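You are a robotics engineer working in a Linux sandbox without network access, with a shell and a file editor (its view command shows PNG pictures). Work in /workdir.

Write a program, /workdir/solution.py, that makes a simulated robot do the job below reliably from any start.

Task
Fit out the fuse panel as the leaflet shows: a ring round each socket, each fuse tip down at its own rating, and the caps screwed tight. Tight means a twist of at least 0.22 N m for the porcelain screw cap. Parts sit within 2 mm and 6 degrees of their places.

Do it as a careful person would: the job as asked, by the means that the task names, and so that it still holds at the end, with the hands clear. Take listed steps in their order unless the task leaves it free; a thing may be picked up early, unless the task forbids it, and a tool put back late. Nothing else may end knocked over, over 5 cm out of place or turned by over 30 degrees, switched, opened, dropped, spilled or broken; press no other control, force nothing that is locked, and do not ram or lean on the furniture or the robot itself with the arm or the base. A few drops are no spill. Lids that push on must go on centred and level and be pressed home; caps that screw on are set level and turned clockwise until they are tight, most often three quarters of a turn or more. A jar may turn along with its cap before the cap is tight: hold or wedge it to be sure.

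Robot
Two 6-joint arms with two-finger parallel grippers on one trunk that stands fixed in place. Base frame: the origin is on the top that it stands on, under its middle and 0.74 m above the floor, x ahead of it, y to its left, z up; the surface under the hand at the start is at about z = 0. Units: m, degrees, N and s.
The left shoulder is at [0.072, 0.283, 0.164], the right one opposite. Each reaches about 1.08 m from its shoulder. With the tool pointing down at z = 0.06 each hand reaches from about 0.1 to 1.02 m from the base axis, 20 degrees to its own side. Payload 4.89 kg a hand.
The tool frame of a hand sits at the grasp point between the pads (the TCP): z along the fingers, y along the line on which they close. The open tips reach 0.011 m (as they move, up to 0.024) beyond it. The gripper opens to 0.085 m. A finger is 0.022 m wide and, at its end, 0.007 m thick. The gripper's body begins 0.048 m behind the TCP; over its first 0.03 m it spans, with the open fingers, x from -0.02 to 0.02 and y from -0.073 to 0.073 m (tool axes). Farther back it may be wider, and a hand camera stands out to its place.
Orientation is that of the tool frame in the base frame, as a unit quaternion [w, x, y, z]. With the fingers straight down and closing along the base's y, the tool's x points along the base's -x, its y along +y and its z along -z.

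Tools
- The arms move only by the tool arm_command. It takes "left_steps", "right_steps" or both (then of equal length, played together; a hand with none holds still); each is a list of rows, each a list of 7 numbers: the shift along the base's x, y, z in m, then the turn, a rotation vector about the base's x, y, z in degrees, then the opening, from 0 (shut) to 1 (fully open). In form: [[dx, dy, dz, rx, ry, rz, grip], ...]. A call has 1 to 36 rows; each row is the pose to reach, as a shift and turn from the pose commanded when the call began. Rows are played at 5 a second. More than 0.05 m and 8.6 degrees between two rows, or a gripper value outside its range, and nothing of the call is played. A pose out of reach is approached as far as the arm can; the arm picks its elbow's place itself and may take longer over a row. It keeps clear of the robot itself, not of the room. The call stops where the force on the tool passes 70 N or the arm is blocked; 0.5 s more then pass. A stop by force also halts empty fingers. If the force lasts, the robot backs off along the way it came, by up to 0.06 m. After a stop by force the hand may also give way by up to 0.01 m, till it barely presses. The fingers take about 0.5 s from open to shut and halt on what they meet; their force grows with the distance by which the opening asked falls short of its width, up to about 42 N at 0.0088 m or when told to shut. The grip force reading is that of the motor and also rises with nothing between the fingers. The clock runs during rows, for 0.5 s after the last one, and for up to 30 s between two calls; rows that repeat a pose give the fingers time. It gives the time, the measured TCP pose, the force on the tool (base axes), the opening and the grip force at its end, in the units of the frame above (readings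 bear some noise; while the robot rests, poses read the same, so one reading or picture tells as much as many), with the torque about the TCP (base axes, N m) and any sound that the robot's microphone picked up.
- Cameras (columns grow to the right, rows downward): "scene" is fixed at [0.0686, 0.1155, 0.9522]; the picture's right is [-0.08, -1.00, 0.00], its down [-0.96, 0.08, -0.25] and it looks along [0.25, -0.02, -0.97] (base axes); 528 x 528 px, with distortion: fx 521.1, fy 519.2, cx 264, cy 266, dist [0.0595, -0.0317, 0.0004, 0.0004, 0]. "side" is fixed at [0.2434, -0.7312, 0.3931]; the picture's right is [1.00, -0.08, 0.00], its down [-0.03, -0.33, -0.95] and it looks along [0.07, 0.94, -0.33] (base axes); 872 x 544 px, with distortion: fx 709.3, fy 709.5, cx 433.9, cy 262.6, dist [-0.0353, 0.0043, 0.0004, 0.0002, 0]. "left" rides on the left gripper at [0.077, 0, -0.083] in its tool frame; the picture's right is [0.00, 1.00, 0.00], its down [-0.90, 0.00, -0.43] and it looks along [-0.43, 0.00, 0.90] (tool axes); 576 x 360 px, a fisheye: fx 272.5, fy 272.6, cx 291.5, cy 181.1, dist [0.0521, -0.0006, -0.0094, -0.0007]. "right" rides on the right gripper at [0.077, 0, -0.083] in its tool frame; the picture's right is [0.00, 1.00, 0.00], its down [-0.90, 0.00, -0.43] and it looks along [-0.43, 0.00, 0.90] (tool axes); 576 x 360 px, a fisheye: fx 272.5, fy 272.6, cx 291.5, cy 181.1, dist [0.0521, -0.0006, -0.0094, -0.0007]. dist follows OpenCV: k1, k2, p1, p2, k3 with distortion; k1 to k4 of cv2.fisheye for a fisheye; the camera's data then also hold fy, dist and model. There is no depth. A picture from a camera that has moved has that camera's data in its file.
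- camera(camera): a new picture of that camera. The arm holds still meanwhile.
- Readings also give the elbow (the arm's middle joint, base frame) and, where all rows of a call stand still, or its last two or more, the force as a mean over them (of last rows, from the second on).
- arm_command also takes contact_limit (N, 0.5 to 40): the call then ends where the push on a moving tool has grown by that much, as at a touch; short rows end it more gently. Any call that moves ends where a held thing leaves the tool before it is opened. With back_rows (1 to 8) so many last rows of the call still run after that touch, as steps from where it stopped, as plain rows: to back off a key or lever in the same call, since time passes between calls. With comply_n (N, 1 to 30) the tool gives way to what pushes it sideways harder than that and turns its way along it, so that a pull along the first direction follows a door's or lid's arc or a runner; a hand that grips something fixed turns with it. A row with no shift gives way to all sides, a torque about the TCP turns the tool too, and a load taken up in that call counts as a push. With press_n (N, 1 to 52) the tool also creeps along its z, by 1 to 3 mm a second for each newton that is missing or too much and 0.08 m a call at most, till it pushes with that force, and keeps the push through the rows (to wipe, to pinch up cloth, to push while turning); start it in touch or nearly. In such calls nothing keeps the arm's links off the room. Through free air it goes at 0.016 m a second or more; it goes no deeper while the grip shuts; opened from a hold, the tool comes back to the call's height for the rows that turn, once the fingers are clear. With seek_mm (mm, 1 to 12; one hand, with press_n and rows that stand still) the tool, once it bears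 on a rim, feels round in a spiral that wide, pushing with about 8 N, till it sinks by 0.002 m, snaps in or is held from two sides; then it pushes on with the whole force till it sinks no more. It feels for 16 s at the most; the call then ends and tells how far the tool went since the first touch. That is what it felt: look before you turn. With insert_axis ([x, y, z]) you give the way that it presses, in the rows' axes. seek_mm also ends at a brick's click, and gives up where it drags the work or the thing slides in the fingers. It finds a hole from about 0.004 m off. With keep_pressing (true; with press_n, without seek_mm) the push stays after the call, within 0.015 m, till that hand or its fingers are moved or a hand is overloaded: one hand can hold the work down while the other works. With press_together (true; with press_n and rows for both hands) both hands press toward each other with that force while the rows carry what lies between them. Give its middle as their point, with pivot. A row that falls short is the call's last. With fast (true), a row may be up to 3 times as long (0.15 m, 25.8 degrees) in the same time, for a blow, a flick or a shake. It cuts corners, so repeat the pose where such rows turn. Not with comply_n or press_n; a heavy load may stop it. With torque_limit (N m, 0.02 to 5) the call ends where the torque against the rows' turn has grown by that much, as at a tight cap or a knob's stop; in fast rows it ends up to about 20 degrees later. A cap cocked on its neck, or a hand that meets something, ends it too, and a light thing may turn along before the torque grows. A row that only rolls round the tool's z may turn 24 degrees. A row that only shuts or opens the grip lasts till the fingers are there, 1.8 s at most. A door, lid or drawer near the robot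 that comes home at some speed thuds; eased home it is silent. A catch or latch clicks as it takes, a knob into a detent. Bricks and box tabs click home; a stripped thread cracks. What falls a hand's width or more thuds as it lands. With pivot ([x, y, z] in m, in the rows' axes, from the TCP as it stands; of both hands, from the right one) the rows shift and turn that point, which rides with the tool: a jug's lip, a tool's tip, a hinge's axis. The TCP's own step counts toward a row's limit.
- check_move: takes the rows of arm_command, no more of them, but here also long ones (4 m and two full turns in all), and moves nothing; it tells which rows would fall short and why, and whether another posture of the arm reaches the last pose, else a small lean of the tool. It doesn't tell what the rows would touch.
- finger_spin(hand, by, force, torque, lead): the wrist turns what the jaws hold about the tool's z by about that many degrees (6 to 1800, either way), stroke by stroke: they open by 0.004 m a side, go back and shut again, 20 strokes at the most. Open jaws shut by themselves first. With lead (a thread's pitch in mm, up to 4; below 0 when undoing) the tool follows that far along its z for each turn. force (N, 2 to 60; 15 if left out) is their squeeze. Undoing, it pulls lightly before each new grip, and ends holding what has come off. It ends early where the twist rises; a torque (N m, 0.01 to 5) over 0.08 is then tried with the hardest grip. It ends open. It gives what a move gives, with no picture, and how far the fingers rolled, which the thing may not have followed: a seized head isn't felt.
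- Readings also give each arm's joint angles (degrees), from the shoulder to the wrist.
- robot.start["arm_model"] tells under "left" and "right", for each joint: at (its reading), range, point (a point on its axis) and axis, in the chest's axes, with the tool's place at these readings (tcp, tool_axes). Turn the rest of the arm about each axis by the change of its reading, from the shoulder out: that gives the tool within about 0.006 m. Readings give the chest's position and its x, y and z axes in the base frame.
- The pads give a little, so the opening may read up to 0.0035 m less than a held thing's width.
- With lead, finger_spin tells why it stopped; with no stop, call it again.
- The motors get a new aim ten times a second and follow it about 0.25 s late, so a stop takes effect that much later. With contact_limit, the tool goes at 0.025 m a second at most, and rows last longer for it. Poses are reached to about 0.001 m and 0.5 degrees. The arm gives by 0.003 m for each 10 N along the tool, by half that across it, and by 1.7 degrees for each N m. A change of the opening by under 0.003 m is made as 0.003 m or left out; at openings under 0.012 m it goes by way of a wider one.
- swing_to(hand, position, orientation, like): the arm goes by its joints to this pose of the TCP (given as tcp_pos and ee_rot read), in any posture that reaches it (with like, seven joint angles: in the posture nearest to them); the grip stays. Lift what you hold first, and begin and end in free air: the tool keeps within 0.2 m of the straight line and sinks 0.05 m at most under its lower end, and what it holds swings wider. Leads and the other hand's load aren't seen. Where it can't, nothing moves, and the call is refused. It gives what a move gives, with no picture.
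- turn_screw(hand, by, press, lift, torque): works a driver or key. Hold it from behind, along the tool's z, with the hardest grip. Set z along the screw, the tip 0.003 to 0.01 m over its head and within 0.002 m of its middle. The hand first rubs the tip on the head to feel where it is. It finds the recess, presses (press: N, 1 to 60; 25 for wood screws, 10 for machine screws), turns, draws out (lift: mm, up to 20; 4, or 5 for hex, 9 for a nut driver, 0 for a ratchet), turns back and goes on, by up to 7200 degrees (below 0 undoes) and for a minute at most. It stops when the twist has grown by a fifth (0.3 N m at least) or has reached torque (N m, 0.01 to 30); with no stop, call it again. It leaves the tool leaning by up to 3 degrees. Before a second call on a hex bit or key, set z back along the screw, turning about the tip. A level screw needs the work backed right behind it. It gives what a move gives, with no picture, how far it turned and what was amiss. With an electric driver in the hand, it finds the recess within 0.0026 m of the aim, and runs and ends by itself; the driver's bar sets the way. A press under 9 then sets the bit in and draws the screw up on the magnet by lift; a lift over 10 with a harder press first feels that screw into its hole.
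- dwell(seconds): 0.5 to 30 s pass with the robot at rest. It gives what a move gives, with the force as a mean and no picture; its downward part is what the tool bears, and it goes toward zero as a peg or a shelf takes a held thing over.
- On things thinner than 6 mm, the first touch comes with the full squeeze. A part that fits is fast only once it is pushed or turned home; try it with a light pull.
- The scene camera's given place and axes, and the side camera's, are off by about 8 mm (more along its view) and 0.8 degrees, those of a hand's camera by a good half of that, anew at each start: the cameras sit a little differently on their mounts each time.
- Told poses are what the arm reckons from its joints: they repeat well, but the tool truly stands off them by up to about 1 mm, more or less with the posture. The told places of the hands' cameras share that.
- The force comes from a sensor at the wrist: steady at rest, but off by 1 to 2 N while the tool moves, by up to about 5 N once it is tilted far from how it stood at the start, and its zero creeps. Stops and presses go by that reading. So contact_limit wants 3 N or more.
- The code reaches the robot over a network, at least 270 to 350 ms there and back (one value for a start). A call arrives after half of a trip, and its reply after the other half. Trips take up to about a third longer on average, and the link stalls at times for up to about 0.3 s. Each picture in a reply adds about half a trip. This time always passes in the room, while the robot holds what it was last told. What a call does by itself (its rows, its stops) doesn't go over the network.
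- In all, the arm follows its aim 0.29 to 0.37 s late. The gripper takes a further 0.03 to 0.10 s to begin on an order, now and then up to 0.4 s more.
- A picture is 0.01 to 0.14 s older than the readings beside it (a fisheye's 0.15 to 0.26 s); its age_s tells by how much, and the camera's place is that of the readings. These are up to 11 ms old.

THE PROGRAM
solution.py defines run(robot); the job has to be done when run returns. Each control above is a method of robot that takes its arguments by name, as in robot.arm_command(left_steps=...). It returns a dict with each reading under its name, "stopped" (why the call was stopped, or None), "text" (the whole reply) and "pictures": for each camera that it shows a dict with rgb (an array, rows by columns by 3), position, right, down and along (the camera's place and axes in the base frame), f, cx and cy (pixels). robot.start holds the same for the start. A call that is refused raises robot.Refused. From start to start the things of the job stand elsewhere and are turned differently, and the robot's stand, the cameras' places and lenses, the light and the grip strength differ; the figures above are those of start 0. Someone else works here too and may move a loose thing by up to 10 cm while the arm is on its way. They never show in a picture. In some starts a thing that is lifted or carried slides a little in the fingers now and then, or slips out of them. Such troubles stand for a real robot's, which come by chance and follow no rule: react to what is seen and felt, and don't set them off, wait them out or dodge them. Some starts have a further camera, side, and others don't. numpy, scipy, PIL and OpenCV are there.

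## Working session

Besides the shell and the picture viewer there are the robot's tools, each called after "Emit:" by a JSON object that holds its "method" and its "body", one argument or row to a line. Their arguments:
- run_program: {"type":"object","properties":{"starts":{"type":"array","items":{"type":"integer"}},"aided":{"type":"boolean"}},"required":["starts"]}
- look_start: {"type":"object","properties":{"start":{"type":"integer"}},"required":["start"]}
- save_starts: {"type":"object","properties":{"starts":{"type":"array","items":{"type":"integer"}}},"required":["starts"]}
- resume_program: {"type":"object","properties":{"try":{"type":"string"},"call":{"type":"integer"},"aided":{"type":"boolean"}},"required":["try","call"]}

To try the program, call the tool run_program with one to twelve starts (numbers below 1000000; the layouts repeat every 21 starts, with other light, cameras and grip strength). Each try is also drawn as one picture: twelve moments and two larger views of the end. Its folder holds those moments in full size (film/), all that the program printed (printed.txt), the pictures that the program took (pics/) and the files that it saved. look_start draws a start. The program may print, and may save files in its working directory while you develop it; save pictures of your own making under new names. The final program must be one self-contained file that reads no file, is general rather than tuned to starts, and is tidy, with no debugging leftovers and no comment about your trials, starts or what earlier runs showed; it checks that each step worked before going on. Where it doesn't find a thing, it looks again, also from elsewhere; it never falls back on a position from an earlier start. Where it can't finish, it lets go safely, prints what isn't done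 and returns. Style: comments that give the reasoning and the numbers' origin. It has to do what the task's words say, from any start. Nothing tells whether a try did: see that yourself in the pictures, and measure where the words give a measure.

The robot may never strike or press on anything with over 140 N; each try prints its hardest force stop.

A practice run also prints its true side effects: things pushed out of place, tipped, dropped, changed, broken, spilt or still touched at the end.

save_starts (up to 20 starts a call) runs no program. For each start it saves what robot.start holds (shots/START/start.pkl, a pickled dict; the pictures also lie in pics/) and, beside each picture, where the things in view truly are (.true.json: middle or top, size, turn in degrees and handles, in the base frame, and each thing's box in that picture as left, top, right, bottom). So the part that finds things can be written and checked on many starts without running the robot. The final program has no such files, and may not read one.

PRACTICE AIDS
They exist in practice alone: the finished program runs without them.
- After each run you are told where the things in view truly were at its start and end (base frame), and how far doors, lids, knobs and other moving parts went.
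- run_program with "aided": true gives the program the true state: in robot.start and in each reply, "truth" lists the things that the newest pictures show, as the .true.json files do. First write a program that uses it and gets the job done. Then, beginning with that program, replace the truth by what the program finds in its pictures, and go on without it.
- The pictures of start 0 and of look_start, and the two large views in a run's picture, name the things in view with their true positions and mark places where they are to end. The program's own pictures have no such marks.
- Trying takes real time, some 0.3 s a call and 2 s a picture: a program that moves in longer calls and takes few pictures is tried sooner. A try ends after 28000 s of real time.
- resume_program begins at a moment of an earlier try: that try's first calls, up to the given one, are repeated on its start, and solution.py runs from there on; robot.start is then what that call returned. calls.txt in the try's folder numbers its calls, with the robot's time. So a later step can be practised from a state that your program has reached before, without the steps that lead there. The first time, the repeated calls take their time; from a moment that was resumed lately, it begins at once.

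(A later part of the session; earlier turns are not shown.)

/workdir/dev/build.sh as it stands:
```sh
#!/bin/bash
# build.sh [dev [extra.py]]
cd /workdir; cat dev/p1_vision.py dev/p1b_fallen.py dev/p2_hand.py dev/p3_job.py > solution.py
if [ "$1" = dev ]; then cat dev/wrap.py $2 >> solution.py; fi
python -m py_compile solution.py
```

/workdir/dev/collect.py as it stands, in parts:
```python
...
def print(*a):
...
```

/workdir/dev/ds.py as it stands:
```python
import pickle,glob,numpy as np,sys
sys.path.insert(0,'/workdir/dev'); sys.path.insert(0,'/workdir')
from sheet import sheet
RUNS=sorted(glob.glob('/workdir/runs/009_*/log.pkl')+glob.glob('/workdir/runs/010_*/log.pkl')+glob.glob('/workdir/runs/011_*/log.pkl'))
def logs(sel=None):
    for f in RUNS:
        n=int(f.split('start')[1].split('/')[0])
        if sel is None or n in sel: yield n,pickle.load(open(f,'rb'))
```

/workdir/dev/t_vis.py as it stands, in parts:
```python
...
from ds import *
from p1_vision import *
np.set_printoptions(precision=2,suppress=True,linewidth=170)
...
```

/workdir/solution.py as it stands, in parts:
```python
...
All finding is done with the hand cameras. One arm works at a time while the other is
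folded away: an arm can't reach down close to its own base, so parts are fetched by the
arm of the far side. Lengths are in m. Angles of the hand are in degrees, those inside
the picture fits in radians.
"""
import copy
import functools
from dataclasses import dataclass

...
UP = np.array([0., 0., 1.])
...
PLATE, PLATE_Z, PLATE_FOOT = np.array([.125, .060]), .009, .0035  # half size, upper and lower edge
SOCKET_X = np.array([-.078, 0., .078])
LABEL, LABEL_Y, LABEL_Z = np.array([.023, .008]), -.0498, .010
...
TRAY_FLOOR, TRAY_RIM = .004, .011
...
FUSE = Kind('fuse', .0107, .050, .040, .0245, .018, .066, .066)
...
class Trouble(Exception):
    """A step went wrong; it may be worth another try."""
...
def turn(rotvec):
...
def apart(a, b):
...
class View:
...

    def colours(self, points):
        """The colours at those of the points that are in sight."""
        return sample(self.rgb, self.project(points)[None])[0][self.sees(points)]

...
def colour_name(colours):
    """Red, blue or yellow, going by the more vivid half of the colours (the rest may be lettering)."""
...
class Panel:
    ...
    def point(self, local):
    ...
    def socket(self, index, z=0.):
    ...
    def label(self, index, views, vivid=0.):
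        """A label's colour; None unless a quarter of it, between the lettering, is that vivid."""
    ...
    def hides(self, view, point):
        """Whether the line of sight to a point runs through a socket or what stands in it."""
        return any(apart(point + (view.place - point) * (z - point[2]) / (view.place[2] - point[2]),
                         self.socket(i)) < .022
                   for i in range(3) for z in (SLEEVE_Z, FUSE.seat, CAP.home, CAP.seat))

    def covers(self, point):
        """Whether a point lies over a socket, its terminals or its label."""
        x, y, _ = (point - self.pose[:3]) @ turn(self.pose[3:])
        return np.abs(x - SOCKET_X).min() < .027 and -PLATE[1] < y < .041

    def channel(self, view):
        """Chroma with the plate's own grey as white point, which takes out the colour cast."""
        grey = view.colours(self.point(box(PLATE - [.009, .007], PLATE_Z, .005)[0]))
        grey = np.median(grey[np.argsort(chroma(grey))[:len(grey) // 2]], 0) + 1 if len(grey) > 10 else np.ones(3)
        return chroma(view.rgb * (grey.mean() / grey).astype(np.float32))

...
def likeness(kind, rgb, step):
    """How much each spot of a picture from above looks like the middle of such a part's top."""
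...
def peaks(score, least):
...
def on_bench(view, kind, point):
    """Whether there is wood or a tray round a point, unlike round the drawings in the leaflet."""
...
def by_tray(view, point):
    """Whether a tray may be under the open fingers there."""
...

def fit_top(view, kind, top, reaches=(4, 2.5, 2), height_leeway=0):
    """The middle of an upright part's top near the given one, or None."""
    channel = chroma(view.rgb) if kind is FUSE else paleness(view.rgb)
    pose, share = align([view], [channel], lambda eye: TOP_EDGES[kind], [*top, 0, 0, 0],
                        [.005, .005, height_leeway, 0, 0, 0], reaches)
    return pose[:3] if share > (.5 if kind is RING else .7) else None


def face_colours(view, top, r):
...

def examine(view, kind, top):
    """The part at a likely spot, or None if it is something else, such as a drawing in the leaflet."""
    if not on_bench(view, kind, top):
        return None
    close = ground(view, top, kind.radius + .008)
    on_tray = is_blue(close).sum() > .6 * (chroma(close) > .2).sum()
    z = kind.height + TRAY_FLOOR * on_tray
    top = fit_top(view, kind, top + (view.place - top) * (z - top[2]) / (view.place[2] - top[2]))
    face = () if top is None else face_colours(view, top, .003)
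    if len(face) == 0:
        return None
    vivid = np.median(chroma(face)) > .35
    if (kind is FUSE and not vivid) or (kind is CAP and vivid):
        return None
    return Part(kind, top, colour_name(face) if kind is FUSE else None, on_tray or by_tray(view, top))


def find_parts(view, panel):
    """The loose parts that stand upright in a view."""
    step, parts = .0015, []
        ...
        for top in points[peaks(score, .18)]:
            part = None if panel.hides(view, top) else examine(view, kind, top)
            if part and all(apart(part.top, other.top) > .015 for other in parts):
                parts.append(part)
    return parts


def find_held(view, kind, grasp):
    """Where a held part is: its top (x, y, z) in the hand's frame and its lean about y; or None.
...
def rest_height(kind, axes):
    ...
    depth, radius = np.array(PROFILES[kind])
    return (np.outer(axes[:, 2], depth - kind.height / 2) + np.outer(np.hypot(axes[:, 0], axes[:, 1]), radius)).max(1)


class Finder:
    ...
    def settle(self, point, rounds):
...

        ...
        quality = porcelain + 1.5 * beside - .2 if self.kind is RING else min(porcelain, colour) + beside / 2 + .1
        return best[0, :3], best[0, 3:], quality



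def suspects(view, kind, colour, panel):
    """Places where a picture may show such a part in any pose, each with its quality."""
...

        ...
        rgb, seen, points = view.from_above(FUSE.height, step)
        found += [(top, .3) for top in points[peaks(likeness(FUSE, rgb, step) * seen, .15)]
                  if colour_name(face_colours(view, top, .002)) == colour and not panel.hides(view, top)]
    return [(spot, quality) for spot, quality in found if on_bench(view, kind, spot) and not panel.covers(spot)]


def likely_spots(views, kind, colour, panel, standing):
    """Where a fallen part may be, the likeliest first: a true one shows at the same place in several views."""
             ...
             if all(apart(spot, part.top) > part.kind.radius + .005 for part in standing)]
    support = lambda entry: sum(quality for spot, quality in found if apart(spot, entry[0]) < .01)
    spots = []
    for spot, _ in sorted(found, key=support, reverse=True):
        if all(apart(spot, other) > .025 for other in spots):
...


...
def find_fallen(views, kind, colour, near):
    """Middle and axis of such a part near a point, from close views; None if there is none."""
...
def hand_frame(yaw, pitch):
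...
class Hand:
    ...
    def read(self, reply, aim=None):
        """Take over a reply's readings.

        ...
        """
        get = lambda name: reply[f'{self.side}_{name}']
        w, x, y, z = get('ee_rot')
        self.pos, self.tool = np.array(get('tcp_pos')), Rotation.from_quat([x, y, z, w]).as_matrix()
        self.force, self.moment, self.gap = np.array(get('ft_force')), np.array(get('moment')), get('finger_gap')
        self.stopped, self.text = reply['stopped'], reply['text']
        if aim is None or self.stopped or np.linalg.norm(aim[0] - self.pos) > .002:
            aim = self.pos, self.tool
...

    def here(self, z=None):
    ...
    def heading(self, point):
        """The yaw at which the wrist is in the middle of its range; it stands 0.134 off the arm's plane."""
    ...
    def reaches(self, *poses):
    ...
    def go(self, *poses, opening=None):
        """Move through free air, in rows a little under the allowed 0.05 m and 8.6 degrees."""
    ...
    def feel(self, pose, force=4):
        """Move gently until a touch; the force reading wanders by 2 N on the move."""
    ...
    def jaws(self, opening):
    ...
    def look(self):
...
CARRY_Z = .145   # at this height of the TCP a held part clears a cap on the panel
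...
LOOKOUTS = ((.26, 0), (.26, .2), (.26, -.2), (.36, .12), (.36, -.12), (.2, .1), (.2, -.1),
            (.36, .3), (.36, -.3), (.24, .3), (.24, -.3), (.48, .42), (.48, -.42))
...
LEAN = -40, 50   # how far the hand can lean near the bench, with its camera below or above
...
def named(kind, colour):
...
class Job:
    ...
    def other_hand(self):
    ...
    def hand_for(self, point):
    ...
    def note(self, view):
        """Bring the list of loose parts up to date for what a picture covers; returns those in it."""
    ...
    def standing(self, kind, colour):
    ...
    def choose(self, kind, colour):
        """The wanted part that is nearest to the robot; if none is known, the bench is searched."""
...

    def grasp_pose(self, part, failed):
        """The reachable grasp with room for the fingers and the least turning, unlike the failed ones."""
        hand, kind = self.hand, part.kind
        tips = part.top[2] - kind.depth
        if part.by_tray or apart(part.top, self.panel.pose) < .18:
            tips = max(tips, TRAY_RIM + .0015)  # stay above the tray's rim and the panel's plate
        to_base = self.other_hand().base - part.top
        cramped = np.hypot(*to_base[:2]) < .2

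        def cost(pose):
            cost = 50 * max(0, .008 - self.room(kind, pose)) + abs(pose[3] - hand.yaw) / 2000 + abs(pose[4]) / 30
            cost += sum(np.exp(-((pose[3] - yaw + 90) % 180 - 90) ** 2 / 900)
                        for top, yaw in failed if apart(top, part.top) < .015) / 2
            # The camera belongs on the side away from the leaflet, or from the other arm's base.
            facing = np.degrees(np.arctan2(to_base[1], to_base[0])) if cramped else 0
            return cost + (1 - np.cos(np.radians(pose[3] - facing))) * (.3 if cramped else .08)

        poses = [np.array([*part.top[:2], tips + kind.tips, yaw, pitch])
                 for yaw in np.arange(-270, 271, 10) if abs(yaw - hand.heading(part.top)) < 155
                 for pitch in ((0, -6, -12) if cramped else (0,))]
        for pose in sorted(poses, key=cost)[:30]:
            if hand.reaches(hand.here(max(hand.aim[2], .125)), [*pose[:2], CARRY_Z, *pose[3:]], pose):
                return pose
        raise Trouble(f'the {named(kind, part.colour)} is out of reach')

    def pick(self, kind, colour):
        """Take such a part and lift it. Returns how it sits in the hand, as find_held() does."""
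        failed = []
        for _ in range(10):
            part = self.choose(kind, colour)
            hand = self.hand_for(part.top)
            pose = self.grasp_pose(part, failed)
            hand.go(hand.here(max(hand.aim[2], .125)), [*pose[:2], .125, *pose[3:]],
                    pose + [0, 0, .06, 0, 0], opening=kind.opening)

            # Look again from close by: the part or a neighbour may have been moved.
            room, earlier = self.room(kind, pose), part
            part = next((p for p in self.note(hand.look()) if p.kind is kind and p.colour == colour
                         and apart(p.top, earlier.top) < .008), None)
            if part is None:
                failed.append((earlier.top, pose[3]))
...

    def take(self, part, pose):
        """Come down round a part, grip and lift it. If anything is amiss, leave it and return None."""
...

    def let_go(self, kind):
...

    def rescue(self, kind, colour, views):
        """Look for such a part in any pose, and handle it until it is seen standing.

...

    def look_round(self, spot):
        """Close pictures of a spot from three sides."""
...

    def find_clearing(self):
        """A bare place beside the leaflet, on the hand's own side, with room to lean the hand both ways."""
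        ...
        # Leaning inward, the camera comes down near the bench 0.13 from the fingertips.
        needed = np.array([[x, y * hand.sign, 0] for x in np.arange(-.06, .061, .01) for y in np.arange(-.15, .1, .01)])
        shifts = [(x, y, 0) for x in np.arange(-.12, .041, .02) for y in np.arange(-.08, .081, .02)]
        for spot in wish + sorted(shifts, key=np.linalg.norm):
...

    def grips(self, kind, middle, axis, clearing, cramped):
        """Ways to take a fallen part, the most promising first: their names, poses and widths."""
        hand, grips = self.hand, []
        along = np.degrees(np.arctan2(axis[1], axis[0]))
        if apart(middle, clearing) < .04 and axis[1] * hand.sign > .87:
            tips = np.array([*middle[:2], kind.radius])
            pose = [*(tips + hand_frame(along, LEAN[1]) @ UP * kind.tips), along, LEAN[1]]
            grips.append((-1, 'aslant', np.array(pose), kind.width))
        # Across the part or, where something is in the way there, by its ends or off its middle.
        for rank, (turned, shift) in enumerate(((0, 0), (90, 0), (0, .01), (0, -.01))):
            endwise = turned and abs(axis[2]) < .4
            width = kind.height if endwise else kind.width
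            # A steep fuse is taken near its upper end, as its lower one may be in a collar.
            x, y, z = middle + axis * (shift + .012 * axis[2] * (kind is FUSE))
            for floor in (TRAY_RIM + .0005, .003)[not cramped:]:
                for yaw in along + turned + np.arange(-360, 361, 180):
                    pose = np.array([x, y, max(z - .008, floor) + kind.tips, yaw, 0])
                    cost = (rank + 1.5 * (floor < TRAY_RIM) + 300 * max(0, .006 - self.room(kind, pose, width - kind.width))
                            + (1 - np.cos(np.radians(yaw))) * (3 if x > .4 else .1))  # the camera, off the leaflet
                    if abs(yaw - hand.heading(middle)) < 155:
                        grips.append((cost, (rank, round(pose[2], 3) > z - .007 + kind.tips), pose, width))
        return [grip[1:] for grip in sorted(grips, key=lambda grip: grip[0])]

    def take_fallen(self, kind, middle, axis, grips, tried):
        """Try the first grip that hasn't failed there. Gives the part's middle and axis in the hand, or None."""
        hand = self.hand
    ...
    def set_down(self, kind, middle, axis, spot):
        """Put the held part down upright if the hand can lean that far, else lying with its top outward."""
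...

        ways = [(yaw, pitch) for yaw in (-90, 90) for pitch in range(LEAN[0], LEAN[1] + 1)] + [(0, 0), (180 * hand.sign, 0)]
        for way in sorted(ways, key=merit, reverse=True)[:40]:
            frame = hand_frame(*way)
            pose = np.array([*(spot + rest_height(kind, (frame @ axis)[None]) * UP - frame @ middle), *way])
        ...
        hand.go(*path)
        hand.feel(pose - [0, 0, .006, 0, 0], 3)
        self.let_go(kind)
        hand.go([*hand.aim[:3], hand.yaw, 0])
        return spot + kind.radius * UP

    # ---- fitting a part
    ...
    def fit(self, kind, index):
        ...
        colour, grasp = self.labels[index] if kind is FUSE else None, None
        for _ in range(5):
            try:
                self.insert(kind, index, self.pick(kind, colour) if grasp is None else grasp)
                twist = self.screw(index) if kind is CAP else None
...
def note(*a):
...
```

View /workdir/start0/pics/000_scene.png

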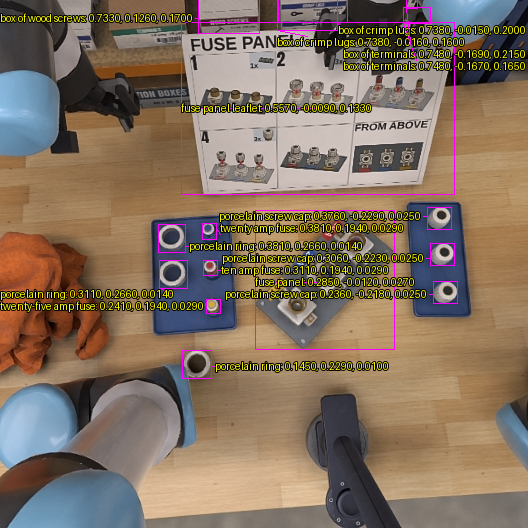

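```bash
cd /workdir && grep -l "left the tool\|slipped" runs/*/printed.txt; grep -h "left the tool" runs/*/notes.txt | cut -c1-200; grep -c "CHANGED \[" runs/01[178]*/notes.txt | tr '\n' ' '; sed -n '/DROP fuse yellow/,/take>look/p' runs/018_start0/notes.txt | grep -v lookouts | cut -c1-190 | tail -62
```

```text
runs/015_start4/printed.txt
runs/015_start46/printed.txt
runs/016_start7/printed.txt
runs/018_start0/printed.txt
runs/018_start2/printed.txt
90 t137 r pick>take>go [380.6 193.9 144.7] yaw 20 gap 0.0 F [-0.4, 0.9, 0.8] Mz 0.0  stopped in row 4 (right hand): the held thing left the tool;  
192 t437 l pick>take>go [ 376.8 -213.5  145.5] yaw -20 gap 0.0 F [0.1, -0.8, 0.0] Mz -0.01  stopped in row 4 (left hand): the held thing left the tool;  {'heard': 'thud'} 
90 t137 r pick>take>go [380.4 194.5 144.7] yaw 20 gap 0.0 F [0.1, -0.5, -0.4] Mz 0.0  stopped in row 4 (right hand): the held thing left the tool;  
47 t82 r pick>take>go [145.8 258.6 145.1] yaw 110 gap 0.0 F [-2.1, 0.4, -0.4] Mz -0.02  stopped in row 4 (right hand): the held thing left the tool; {'heard': 'thud'} 
77 t139 r pick>take>go [385.8 269.8 145.4] yaw 20 gap 0.0 F [0.4, 0.0, -0.5] Mz 0.0  stopped in row 4 (right hand): the held thing left the tool;  
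27 t48 r pick>take>go [148.  254.5 144.6] yaw 120 gap 0.8 F [0.1, -0.1, -0.1] Mz 0.0  stopped in row 4 (right hand): the held thing left the tool;  
runs/011_start45/notes.txt:0 runs/011_start46/notes.txt:0 runs/011_start47/notes.txt:0 runs/011_start48/notes.txt:0 runs/011_start49/notes.txt:0 runs/011_start51/notes.txt:0 runs/011_start53/notes.txt:0 runs/011_start54/notes.txt:0 runs/011_start56/notes.txt:0 runs/011_start58/notes.txt:0 runs/011_start59/notes.txt:0 runs/011_start60/notes.txt:0 runs/017_start100/notes.txt:0 runs/017_start101/notes.txt:1 runs/017_start102/notes.txt:0 runs/017_start104/notes.txt:0 runs/017_start105/notes.txt:0 runs/017_start106/notes.txt:0 runs/017_start107/notes.txt:0 runs/017_start108/notes.txt:0 runs/017_start109/notes.txt:0 runs/017_start110/notes.txt:1 runs/017_start111/notes.txt:0 runs/018_start0/notes.txt:0 runs/018_start1/notes.txt:0 runs/018_start2/notes.txt:8 runs/018_start3/notes.txt:0    # note cap[ 376.2 -228.7   46. ] cap[ 306.5 -223.2   46. ] cap[ 236.8 -217.6   46. ]
   # note cap[ 376.4 -229.2   46. ] cap[ 306.7 -223.7   46. ] cap[ 237.1 -218.2   46. ]
   # note cap[ 375.7 -228.6   46. ] cap[ 306.  -223.2   46. ] cap[ 236.4 -217.7   46. ]
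   # note cap[ 375.1 -228.8   46. ] cap[ 305.3 -223.5   46. ] cap[ 235.9 -218.1   46. ]
   # note cap[ 375.5 -229.4   46. ] cap[ 306.1 -224.    46. ]
   # note 
   # likely_spots [271.5 179.6] [ 747.  -258.1] [249.8  99.7]
291 t484 r rescue>look_round>go [270.8 179.6 125.4] yaw 60 gap 85.3 F [1.0, -0.9, -0.1] Mz 0.0    
292 camera rescue>look_round>look
   # note 
294 t489 r rescue>look_round>go [271.1 179.5 125.4] yaw -0 gap 85.3 F [0.9, -0.8, -0.5] Mz 0.0    
295 camera rescue>look_round>look
   # note 
297 t493 r rescue>look_round>go [271.3 179.5 125.2] yaw -60 gap 85.3 F [1.0, -0.9, -0.1] Mz 0.0    
298 camera rescue>look_round>look
   # note 
   # find_fallen [270.7 179.4  24.2] axis [ 0.81 -0.18 -0.56]
   # find_clearing [ 0.51 -0.44  0.  ]
304 t507 r g>take_fallen>go [265.7 180.   84.5] yaw -13 gap 37.2 F [0.7, -0.4, 0.4] Mz 0.0    
305 t510 r g>take_fallen>feel [265.6 180.8  44.3] yaw -13 gap 37.2 F [0.9, -0.4, 0.6] Mz 0.0 {'contact_limit': 4}   
306 t511 r g>take_fallen>jaws [265.7 180.8  44.5] yaw -13 gap 21.6 F [1.0, -0.6, 1.4] Mz -0.01    
307 t514 r g>take_fallen>go [265.5 180.6 145.2] yaw -13 gap 21.6 F [0.4, -0.9, -0.2] Mz -0.01    
   # take_fallen [  5.2  -0.  -20.3] axis [ 0.83 -0.   -0.55]
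309 t520 r rescue>set_down>go [ 509.6 -424.5   39.9] yaw -90 gap 20.8 F [1.0, -0.1, 0.2] Mz -0.06    
310 t522 r rescue>set_down>feel [ 509.2 -424.2   26.2] yaw -90 gap 20.8 F [1.5, 0.0, 1.5] Mz -0.06 {'contact_limit': 3} stopped in row 5 (right hand): the force on the tool changed  
311 t523 r set_down>let_go>jaws [ 510.3 -424.2   26.3] yaw -90 gap 37.6 F [1.0, 0.4, 0.9] Mz -0.08    
312 t525 r set_down>let_go>go [ 509.9 -424.1  127.9] yaw -90 gap 37.6 F [0.9, 0.6, 0.7] Mz -0.09    
313 t528 r rescue>set_down>go [ 510.1 -424.5  128.2] yaw -90 gap 37.6 F [0.6, -1.0, 0.6] Mz 0.0    
315 t534 r rescue>look_round>go [ 509.8 -439.7  124.6] yaw 60 gap 85.3 F [1.2, -0.5, 0.2] Mz -0.01    
316 camera rescue>look_round>look
   # note 
318 t538 r rescue>look_round>go [ 509.7 -439.6  125. ] yaw 0 gap 85.3 F [1.2, -0.5, 0.2] Mz -0.01    
319 camera rescue>look_round>look
   # note 
321 t542 r rescue>look_round>go [ 510.2 -440.3  124.8] yaw -60 gap 85.3 F [1.2, -0.3, 0.6] Mz 0.01    
322 camera rescue>look_round>look
   # note 
   # find_fallen [ 508.4 -438.3   11.5] axis [ 0.01 -1.   -0.04]
324 t548 r g>take_fallen>go [ 509.5 -457.5   66.6] yaw -89 gap 37.6 F [0.4, -1.9, 0.6] Mz 0.06    
325 t551 r g>take_fallen>feel [ 509.1 -457.4   26.7] yaw -89 gap 37.6 F [0.2, -2.0, -0.4] Mz 0.03 {'contact_limit': 4}   
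326 t552 r g>take_fallen>jaws [ 509.1 -457.4   26.7] yaw -89 gap 20.8 F [0.1, -1.8, 0.0] Mz 0.03    
327 t554 r g>take_fallen>go [ 508.4 -457.1  144.8] yaw -89 gap 20.8 F [0.8, -2.1, -0.9] Mz 0.08    
   # take_fallen [ -0.7  -0.  -24.4] axis [ 0.67 -0.    0.74]
329 t559 r rescue>set_down>go [ 510.3 -425.1   59.3] yaw -90 gap 20.8 F [1.2, 0.1, 0.6] Mz -0.09    
330 t561 r rescue>set_down>feel [ 510.3 -425.2   44.4] yaw -90 gap 20.8 F [1.2, 0.2, 2.3] Mz -0.09 {'contact_limit': 3} stopped in row 5 (right hand): the force on the tool changed  
331 t562 r set_down>let_go>jaws [ 510.3 -425.2   44.3] yaw -90 gap 37.6 F [0.9, 0.5, 1.3] Mz -0.08    
332 t564 r set_down>let_go>go [ 510.2 -424.5  128.1] yaw -90 gap 37.6 F [1.3, 0.6, 0.6] Mz -0.11    
333 t567 r rescue>set_down>go [ 510.3 -424.8  127.8] yaw -90 gap 37.6 F [1.2, -0.3, 0.5] Mz 0.0    
335 t573 r rescue>look_round>go [ 509.4 -439.9  124.9] yaw 60 gap 85.3 F [0.7, 0.1, 0.2] Mz 0.0    
336 camera rescue>look_round>look
   # note yellow[ 510.8 -441.4   50. ]
338 t577 r rescue>look_round>go [ 509.6 -439.8  124.6] yaw 0 gap 85.3 F [1.0, -0.2, 0.4] Mz 0.0    
339 camera rescue>look_round>look
   # note yellow[ 510.9 -441.5   50. ]
341 t582 r rescue>look_round>go [ 509.6 -439.8  125.1] yaw -60 gap 85.3 F [0.5, -0.4, 0.4] Mz 0.0    
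342 camera rescue>look_round>look
   # note yellow[ 510.8 -441.6   50. ]
344 t586 r pick2>pick>go [ 511.2 -441.5  116.4] yaw -20 gap 40.0 F [0.8, -0.8, 0.4] Mz 0.02    
345 camera pick2>pick>look
   # note yellow[ 510.9 -441.2   50. ]
346 t588 r pick>take>go [ 510.9 -440.5   86.3] yaw -20 gap 40.0 F [1.1, -0.3, 0.1] Mz 0.0    
347 camera pick>take>look
```

```bash
cd /workdir && cp -r dev /tmp/dev_backup_$(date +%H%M) && python - <<'EOF'
import re
def sub(path, old, new):
    s=open(path).read(); assert s.count(old)==1,(path,old[:60],s.count(old)); open(path,'w').write(s.replace(old,new))
V,F,H,J=[f'dev/{n}.py' for n in('p1_vision','p1b_fallen','p2_hand','p3_job')]

sub(V,'''folded away: an arm can't reach down close to its own base, so parts are fetched by the
arm of the far side. Lengths are in m. Angles of the hand are in degrees, those inside
the picture fits in radians.
''','''folded away: an arm can't reach down close to its own base, so parts are fetched by the
arm of the far side. Each part is looked at just before it is gripped, again in the hand
over its socket, and once more when it is set. One that has slipped out and fallen over
is searched for and stood up again.

Lengths are in m. Angles of the hand are in degrees, those inside the picture fits in radians.
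''')

sub(V,'''    def covers(self, point):
        """Whether a point lies over a socket, its terminals or its label."""
        x, y, _ = (point - self.pose[:3]) @ turn(self.pose[3:])
        return np.abs(x - SOCKET_X).min() < .027 and -PLATE[1] < y < .041
''','''    def covers(self, point):
        """Whether a point lies over a socket, its terminals or its label."""
        x, y, _ = (point - self.pose[:3]) @ turn(self.pose[3:])
        return np.abs(x - SOCKET_X).min() < .027 and -PLATE[1] < y < .041

    def backs(self, view, point):
        """Whether a point is seen against a label, a bit of which can pass for a fuse's disc."""
        x, y, _ = (view.through(point, LABEL_Z) - self.pose[:3]) @ turn(self.pose[3:])
        return np.abs(x - SOCKET_X).min() < LABEL[0] + .003 and abs(y - LABEL_Y) < LABEL[1] + .003
''')
sub(V,'''        return any(apart(point + (view.place - point) * (z - point[2]) / (view.place[2] - point[2]),
                         self.socket(i)) < .022
''','''        return any(apart(view.through(point, z), self.socket(i)) < .022
''')
sub(V,'''    def colours(self, points):
        """The colours at those''','''    def through(self, point, z):
        """Where the line of sight to a point is at this height."""
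        return point + (self.place - point) * (z - point[2]) / (self.place[2] - point[2])

    def colours(self, points):
        """The colours at those''')
sub(V,'''def examine(view, kind, top):
    """The part at a likely spot, or None if it is something else, such as a drawing in the leaflet."""
    if not on_bench(view, kind, top):
        return None
''','''def examine(view, kind, top, panel):
    """The part at a likely spot, or None if it is something else, such as a drawing in the leaflet."""
    if panel.hides(view, top) or not on_bench(view, kind, top):
        return None
''')
sub(V,'''    z = kind.height + TRAY_FLOOR * on_tray
    top = fit_top(view, kind, top + (view.place - top) * (z - top[2]) / (view.place[2] - top[2]))
''','''    if kind is FUSE and not on_tray and panel.backs(view, top):
        return None
    top = fit_top(view, kind, view.through(top, kind.height + TRAY_FLOOR * on_tray))
''')
sub(V,'''            part = None if panel.hides(view, top) else examine(view, kind, top)
''','''            part = examine(view, kind, top, panel)
''')
sub(V,'''def fit_top(view, kind, top, reaches=(4, 2.5, 2), height_leeway=0):''','''def fit_top(view, kind, top, reaches=(4, 2.5, 2)):''')
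sub(V,'''[.005, .005, height_leeway, 0, 0, 0]''','''[.005, .005, 0, 0, 0, 0]''')

sub(F,'''    return (np.outer(axes[:, 2], depth - kind.height / 2) + np.outer(np.hypot(axes[:, 0], axes[:, 1]), radius)).max(1)
''','''    tilt = np.hypot(axes[:, 0], axes[:, 1])
    return (np.outer(axes[:, 2], depth - kind.height / 2) + np.outer(tilt, radius)).max(1)
''')
sub(F,'''        return best[0, :3], best[0, 3:], quality



''','''        return best[0, :3], best[0, 3:], quality


''')
sub(F,'''        found += [(top, .3) for top in points[peaks(likeness(FUSE, rgb, step) * seen, .15)]
                  if colour_name(face_colours(view, top, .002)) == colour and not panel.hides(view, top)]
''','''        found += [(top, .3) for top in points[peaks(likeness(FUSE, rgb, step) * seen, .15)]
                  if colour_name(face_colours(view, top, .002)) == colour
                  and not panel.hides(view, top) and not panel.backs(view, top)]
''')
sub(F,'''    support = lambda entry: sum(quality for spot, quality in found if apart(spot, entry[0]) < .01)
    spots = []
''','''
    def support(entry):
        return sum(quality for spot, quality in found if apart(spot, entry[0]) < .01)

    spots = []
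''')

sub(H,'''        get = lambda name: reply[f'{self.side}_{name}']
        w, x, y, z''','''        def get(name):
            return reply[f'{self.side}_{name}']

        w, x, y, z''')
sub(H,'''        self.force, self.moment, self.gap = np.array(get('ft_force')), np.array(get('moment')), get('finger_gap')
        self.stopped, self.text = reply['stopped'], reply['text']
''','''        self.moment, self.gap, self.stopped = np.array(get('moment')), get('finger_gap'), reply['stopped']
''')

# ---- job
s=open(J).read()
a=s.index('    def grasp_pose('); b=s.index('    def take(self')
s=s[:a]+'''    def grasp_pose(self, part, failed):
        """The reachable grasp with room for the fingers and the least turning, unlike the failed ones."""
        hand, kind = self.hand, part.kind
        lowest = part.top[2] - kind.depth
        if part.by_tray or apart(part.top, self.panel.pose) < .18:
            lowest = max(lowest, TRAY_RIM + .0015)  # stay above the tray's rim and the panel's plate
        to_base = self.other_hand().base - part.top
        cramped = np.hypot(*to_base[:2]) < .25

        def pose_at(yaw, pitch):
            # The middle of the pads, 5 mm up from their tips, lies on the part's axis.
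            # In a lean, one corner of the 22 mm wide tips comes down first.
            back = hand_frame(yaw, pitch) @ UP
            z = lowest + back[2] * kind.tips + np.hypot(*back[:2]) * .011
            return np.array([*(part.top + back * (kind.tips - .005))[:2], z, yaw, pitch])

        def cost(pose):
            cost = 50 * max(0, .008 - self.room(kind, pose)) + abs(pose[3] - hand.yaw) / 2000 + abs(pose[4]) / 30
            cost += sum(np.exp(-((pose[3] - yaw + 90) % 180 - 90) ** 2 / 900)
                        for top, yaw in failed if apart(top, part.top) < .015) / 2
            # The camera belongs on the side away from the leaflet, or from the other arm's base.
            facing = np.degrees(np.arctan2(to_base[1], to_base[0])) if cramped else 0
            return cost + (1 - np.cos(np.radians(pose[3] - facing))) * (.3 if cramped else .08)

        # Next to the other arm's base, the hand may have to lean away from it.
        yaws = [yaw for yaw in range(-270, 271, 10) if abs(yaw - hand.heading(part.top)) < 155]
        poses = [pose for pitch in ((0, -6, -12, -18, -24) if cramped else (0,))
                 for pose in sorted((pose_at(yaw, pitch) for yaw in yaws), key=cost)[:12 if cramped else 30]]
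        for pose in sorted(poses, key=cost):
            if hand.reaches(hand.here(max(hand.aim[2], .125)), [*pose[:2], CARRY_Z, *pose[3:]], pose):
                return pose
        raise Trouble(f'the {named(kind, part.colour)} is out of reach')

    def pick(self, kind, colour):
        """Take such a part and lift it. Returns how it sits in the hand, as find_held() does."""
        failed = []
        for _ in range(10):
            part = self.choose(kind, colour)
            if sum(apart(top, part.top) < .015 for top, _ in failed) >= 2:
                failed = []
                self.stand_up(kind, colour, part.top)  # it may lean, and only look upright from above
                continue
            hand = self.hand_for(part.top)
            pose = self.grasp_pose(part, failed)
            hand.go(hand.here(max(hand.aim[2], .125)), [*pose[:2], .125, *pose[3:]],
                    pose + [0, 0, .06, 0, 0], opening=kind.opening)

            # Look again from close by: the part or a neighbour may have been moved.
            room, earlier = self.room(kind, pose), part
            part = next((p for p in self.note(hand.look()) if p.kind is kind and p.colour == colour
                         and apart(p.top, earlier.top) < .008), None)
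            if part is None:
                failed.append((earlier.top, pose[3]))
                continue
            if (self.room(kind, pose) < min(room - .003, .004) or part.by_tray > earlier.by_tray
                    or abs(part.top[2] - earlier.top[2]) > .002):
                continue
            pose[:2] += (part.top - earlier.top)[:2]
            grasp = self.take(part, pose)
            if grasp is not None:
                return grasp
            failed.append((part.top, pose[3]))
        raise Trouble(f'the {named(kind, colour)} could not be taken')

'''+s[b:]
a=s.index('    def rescue('); b=s.index('    def look_round(')
s=s[:a]+'''    def fallen_spots(self, views, kind, colour):
        """Likely places of a fallen part on the searched part of the bench, which leaves out the shelves."""
        return [spot for spot in likely_spots(views, kind, colour, self.panel, self.parts)
                if min(apart(spot, xy) for xy in LOOKOUTS) < .15]

    def rescue(self, kind, colour, views):
        """Look for such a part in any pose, and stand it up."""
        for spot in self.fallen_spots(views, kind, colour)[:5]:
            self.stand_up(kind, colour, spot)
            if self.standing(kind, colour):
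                return
        raise Trouble(f'no {named(kind, colour)} was found that can be taken')

    def stand_up(self, kind, colour, spot):
        """If there is such a part at a spot, handle it until it is seen standing.

        Among the trays the fingers have to come straight down, and that way they can only lay the
        part on a bare place. There they have room to take it aslant and turn it by a right angle.
        """
        self.hand_for(spot)
        clearing, tried = None, []
        for _ in range(12):
            views = self.look_round(spot)
            fallen = find_fallen(views, kind, colour, spot)
            if any(apart(part.top, spot) < .03 for part in self.standing(kind, colour)):
                # The axis is found to 7 degrees, and on the bare place there is nothing to lean on.
                if fallen is None or fallen[1][2] > np.cos(np.radians(12)) or apart(spot, self.panel.pose) > .4:
                    return
            if fallen is None:
                rolled = [] if clearing is None else self.fallen_spots(views, kind, colour)
                if not rolled:
                    return
                spot = rolled[0]
                continue
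            if clearing is None:
                print(f'The {named(kind, colour)} has fallen over and is stood up again.')
                clearing = self.find_clearing()
            cramped = any(by_tray(view, fallen[0]) for view in views) or apart(fallen[0], self.panel.pose) < .18
            held = self.take_fallen(kind, *fallen, self.grips(kind, *fallen, clearing, cramped), tried)
            spot = fallen[0] if held is None else self.set_down(kind, *held, clearing)

'''+s[b:]
a=s.index('    def grips('); b=s.index('    def take_fallen(')
s=s[:a]+'''    def grips(self, kind, middle, axis, clearing, cramped):
        """Ways to take a fallen part, the most promising first: their names, poses and widths."""
        hand, grips = self.hand, []
        along = np.degrees(np.arctan2(axis[1], axis[0]))
        if apart(middle, clearing) < .05 and axis[1] * hand.sign > .87:  # it lies there with its top outward
            tips = np.array([*middle[:2], kind.radius])
            pose = np.array([*(tips + hand_frame(along, LEAN[1]) @ UP * kind.tips), along, LEAN[1]])
            grips.append((-1, 'aslant', pose, kind.width))
        # Across the part or, where something is in the way there, by its ends or off its middle.
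        ways = ('across', 0, 0), ('along', 90, 0), ('by the top', 0, .01), ('by the foot', 0, -.01)
        floors = (TRAY_RIM + .0005, .003) if cramped else (.003,)
        for rank, (name, turned, shift) in enumerate(ways):
            width = kind.height if turned and abs(axis[2]) < .4 else kind.width
            # A steep fuse is taken near its upper end, as its lower one may be in a collar.
            x, y, z = middle + axis * (shift + .012 * axis[2] * (kind is FUSE))
            for deeper, tips in enumerate(sorted({max(z - .008, floor) for floor in floors}, reverse=True)):
                for yaw in along + turned + np.arange(-360, 361, 180):
                    pose = np.array([x, y, tips + kind.tips, yaw, 0])
                    cost = rank + 1.5 * deeper + 300 * max(0, .006 - self.room(kind, pose, width - kind.width))
                    cost += (1 - np.cos(np.radians(yaw))) * (3 if x > .4 else .1)  # the camera, off the leaflet
                    if abs(yaw - hand.heading(middle)) < 155:
                        grips.append((cost, name + ', deeper' * deeper, pose, width))
        return [grip[1:] for grip in sorted(grips, key=lambda grip: grip[0])]

'''+s[b:]
open(J,'w').write(s)
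sub(J,'''        ways = [(yaw, pitch) for yaw in (-90, 90) for pitch in range(LEAN[0], LEAN[1] + 1)] + [(0, 0), (180 * hand.sign, 0)]
''','''        ways = [(yaw, pitch) for yaw in (-90, 90) for pitch in range(LEAN[0], LEAN[1] + 1)]
        ways += [(0, 0), (180 * hand.sign, 0)]
''')
sub(J,'''        hand.feel(pose - [0, 0, .006, 0, 0], 3)
        self.let_go(kind)
''','''        hand.feel(pose - [0, 0, .006, 0, 0], 3)
        hand.jaws(hand.gap + .005)  # a lying part comes to rest between the fingers, and doesn't roll off
        self.robot.dwell(seconds=1)
        self.let_go(kind)
''')
sub(J,'''        needed = np.array([[x, y * hand.sign, 0] for x in np.arange(-.06, .061, .01) for y in np.arange(-.15, .1, .01)])
''','''        needed = np.array([[x, y * hand.sign, 0] for x in range(-6, 7) for y in range(-15, 10)]) * .01
''')
sub(J,'''        for _ in range(5):
            try:
                self.insert''','''        for _ in range(6):
            try:
                self.insert''')
EOF
dev/build.sh; awk 'length>118' solution.py; cd dev && timeout 550 python t_vis.py | tail -30
```

```text
            if not any(name == other and apart(middle, at) < .01 for other, at in tried) and hand.reaches(*path, pose):
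                hand.go([*socket[:2], .128, hand.heading(socket) + (50 if hand.yaw < hand.heading(socket) else -50), 0])
SEAT 20 left 9 cap
SEAT 20 left 14 cap
SEAT 20 left 19 cap
FP 10 right 15 ring [368.97 256.13  24.  ] None
MISS 10 right 15 ring [348. 241.  24.] 21
HELD 46 right 32 fuse [-0.69  0.   -0.73 -1.14]
FP 51 right 10 ring [299.49 265.14  24.  ] None
PANEL 54 right 17
0.31819904959479045 0.8622808456420898
```

```bash
cd /workdir && python - <<'EOF'
def sub(path, old, new):
    s=open(path).read(); assert s.count(old)==1,(path,old[:60],s.count(old)); open(path,'w').write(s.replace(old,new))
J='dev/p3_job.py'
sub(J,"cramped = np.hypot(*to_base[:2]) < .25","cramped = np.hypot(*to_base[:2]) < .2")
sub(J,'''        failed = []
        for _ in range(10):
            part = self.choose(kind, colour)
            if sum(apart(top, part.top) < .015 for top, _ in failed) >= 2:
                failed = []
                self.stand_up(kind, colour, part.top)  # it may lean, and only look upright from above
                continue
''','''        failed, doubted = [], False
        for _ in range(10):
            part = self.choose(kind, colour)
            if not doubted and sum(apart(top, part.top) < .015 for top, _ in failed) >= 2:
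                doubted = True
                self.stand_up(kind, colour, part.top)  # it may lean, and only look upright from above
                continue
''')
sub(J,'''        clearing, tried = None, []
        for _ in range(12):
            views = self.look_round(spot)
            fallen = find_fallen(views, kind, colour, spot)
            if any(apart(part.top, spot) < .03 for part in self.standing(kind, colour)):
                # The axis is found to 7 degrees, and on the bare place there is nothing to lean on.
                if fallen is None or fallen[1][2] > np.cos(np.radians(12)) or apart(spot, self.panel.pose) > .4:
                    return
            if fallen is None:
                rolled = [] if clearing is None else self.fallen_spots(views, kind, colour)
''','''        clearing, tried, moved = None, [], False
        for _ in range(12):
            views = self.look_round(spot)
            fallen = find_fallen(views, kind, colour, spot)
            if any(apart(part.top, spot) < .03 for part in self.standing(kind, colour)):
                # On the bare place there is nothing to lean on; elsewhere the axis tells, to 7 degrees.
                if moved or fallen is None or fallen[1][2] > np.cos(np.radians(12)):
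                    return
            if fallen is None:
                rolled = self.fallen_spots(views, kind, colour) if moved else []
''')
sub(J,'''            spot = fallen[0] if held is None else self.set_down(kind, *held, clearing)
''','''            spot = fallen[0]
            if held is not None:
                spot, moved = self.set_down(kind, *held, clearing), True
''')
sub(J,'''            if not any(name == other and apart(middle, at) < .01 for other, at in tried) and hand.reaches(*path, pose):
                break
''','''            fresh = not any(name == other and apart(middle, at) < .01 for other, at in tried)
            if fresh and hand.reaches(*path, pose):
                break
''')
sub(J,'''                hand.go([*socket[:2], .128, hand.heading(socket) + (50 if hand.yaw < hand.heading(socket) else -50), 0])
''','''                heading = hand.heading(socket)
                hand.go([*socket[:2], .128, heading + (50 if hand.yaw < heading else -50), 0])
''')
EOF
dev/build.sh dev dev/x_slip.py
```

```text
(no output)
```

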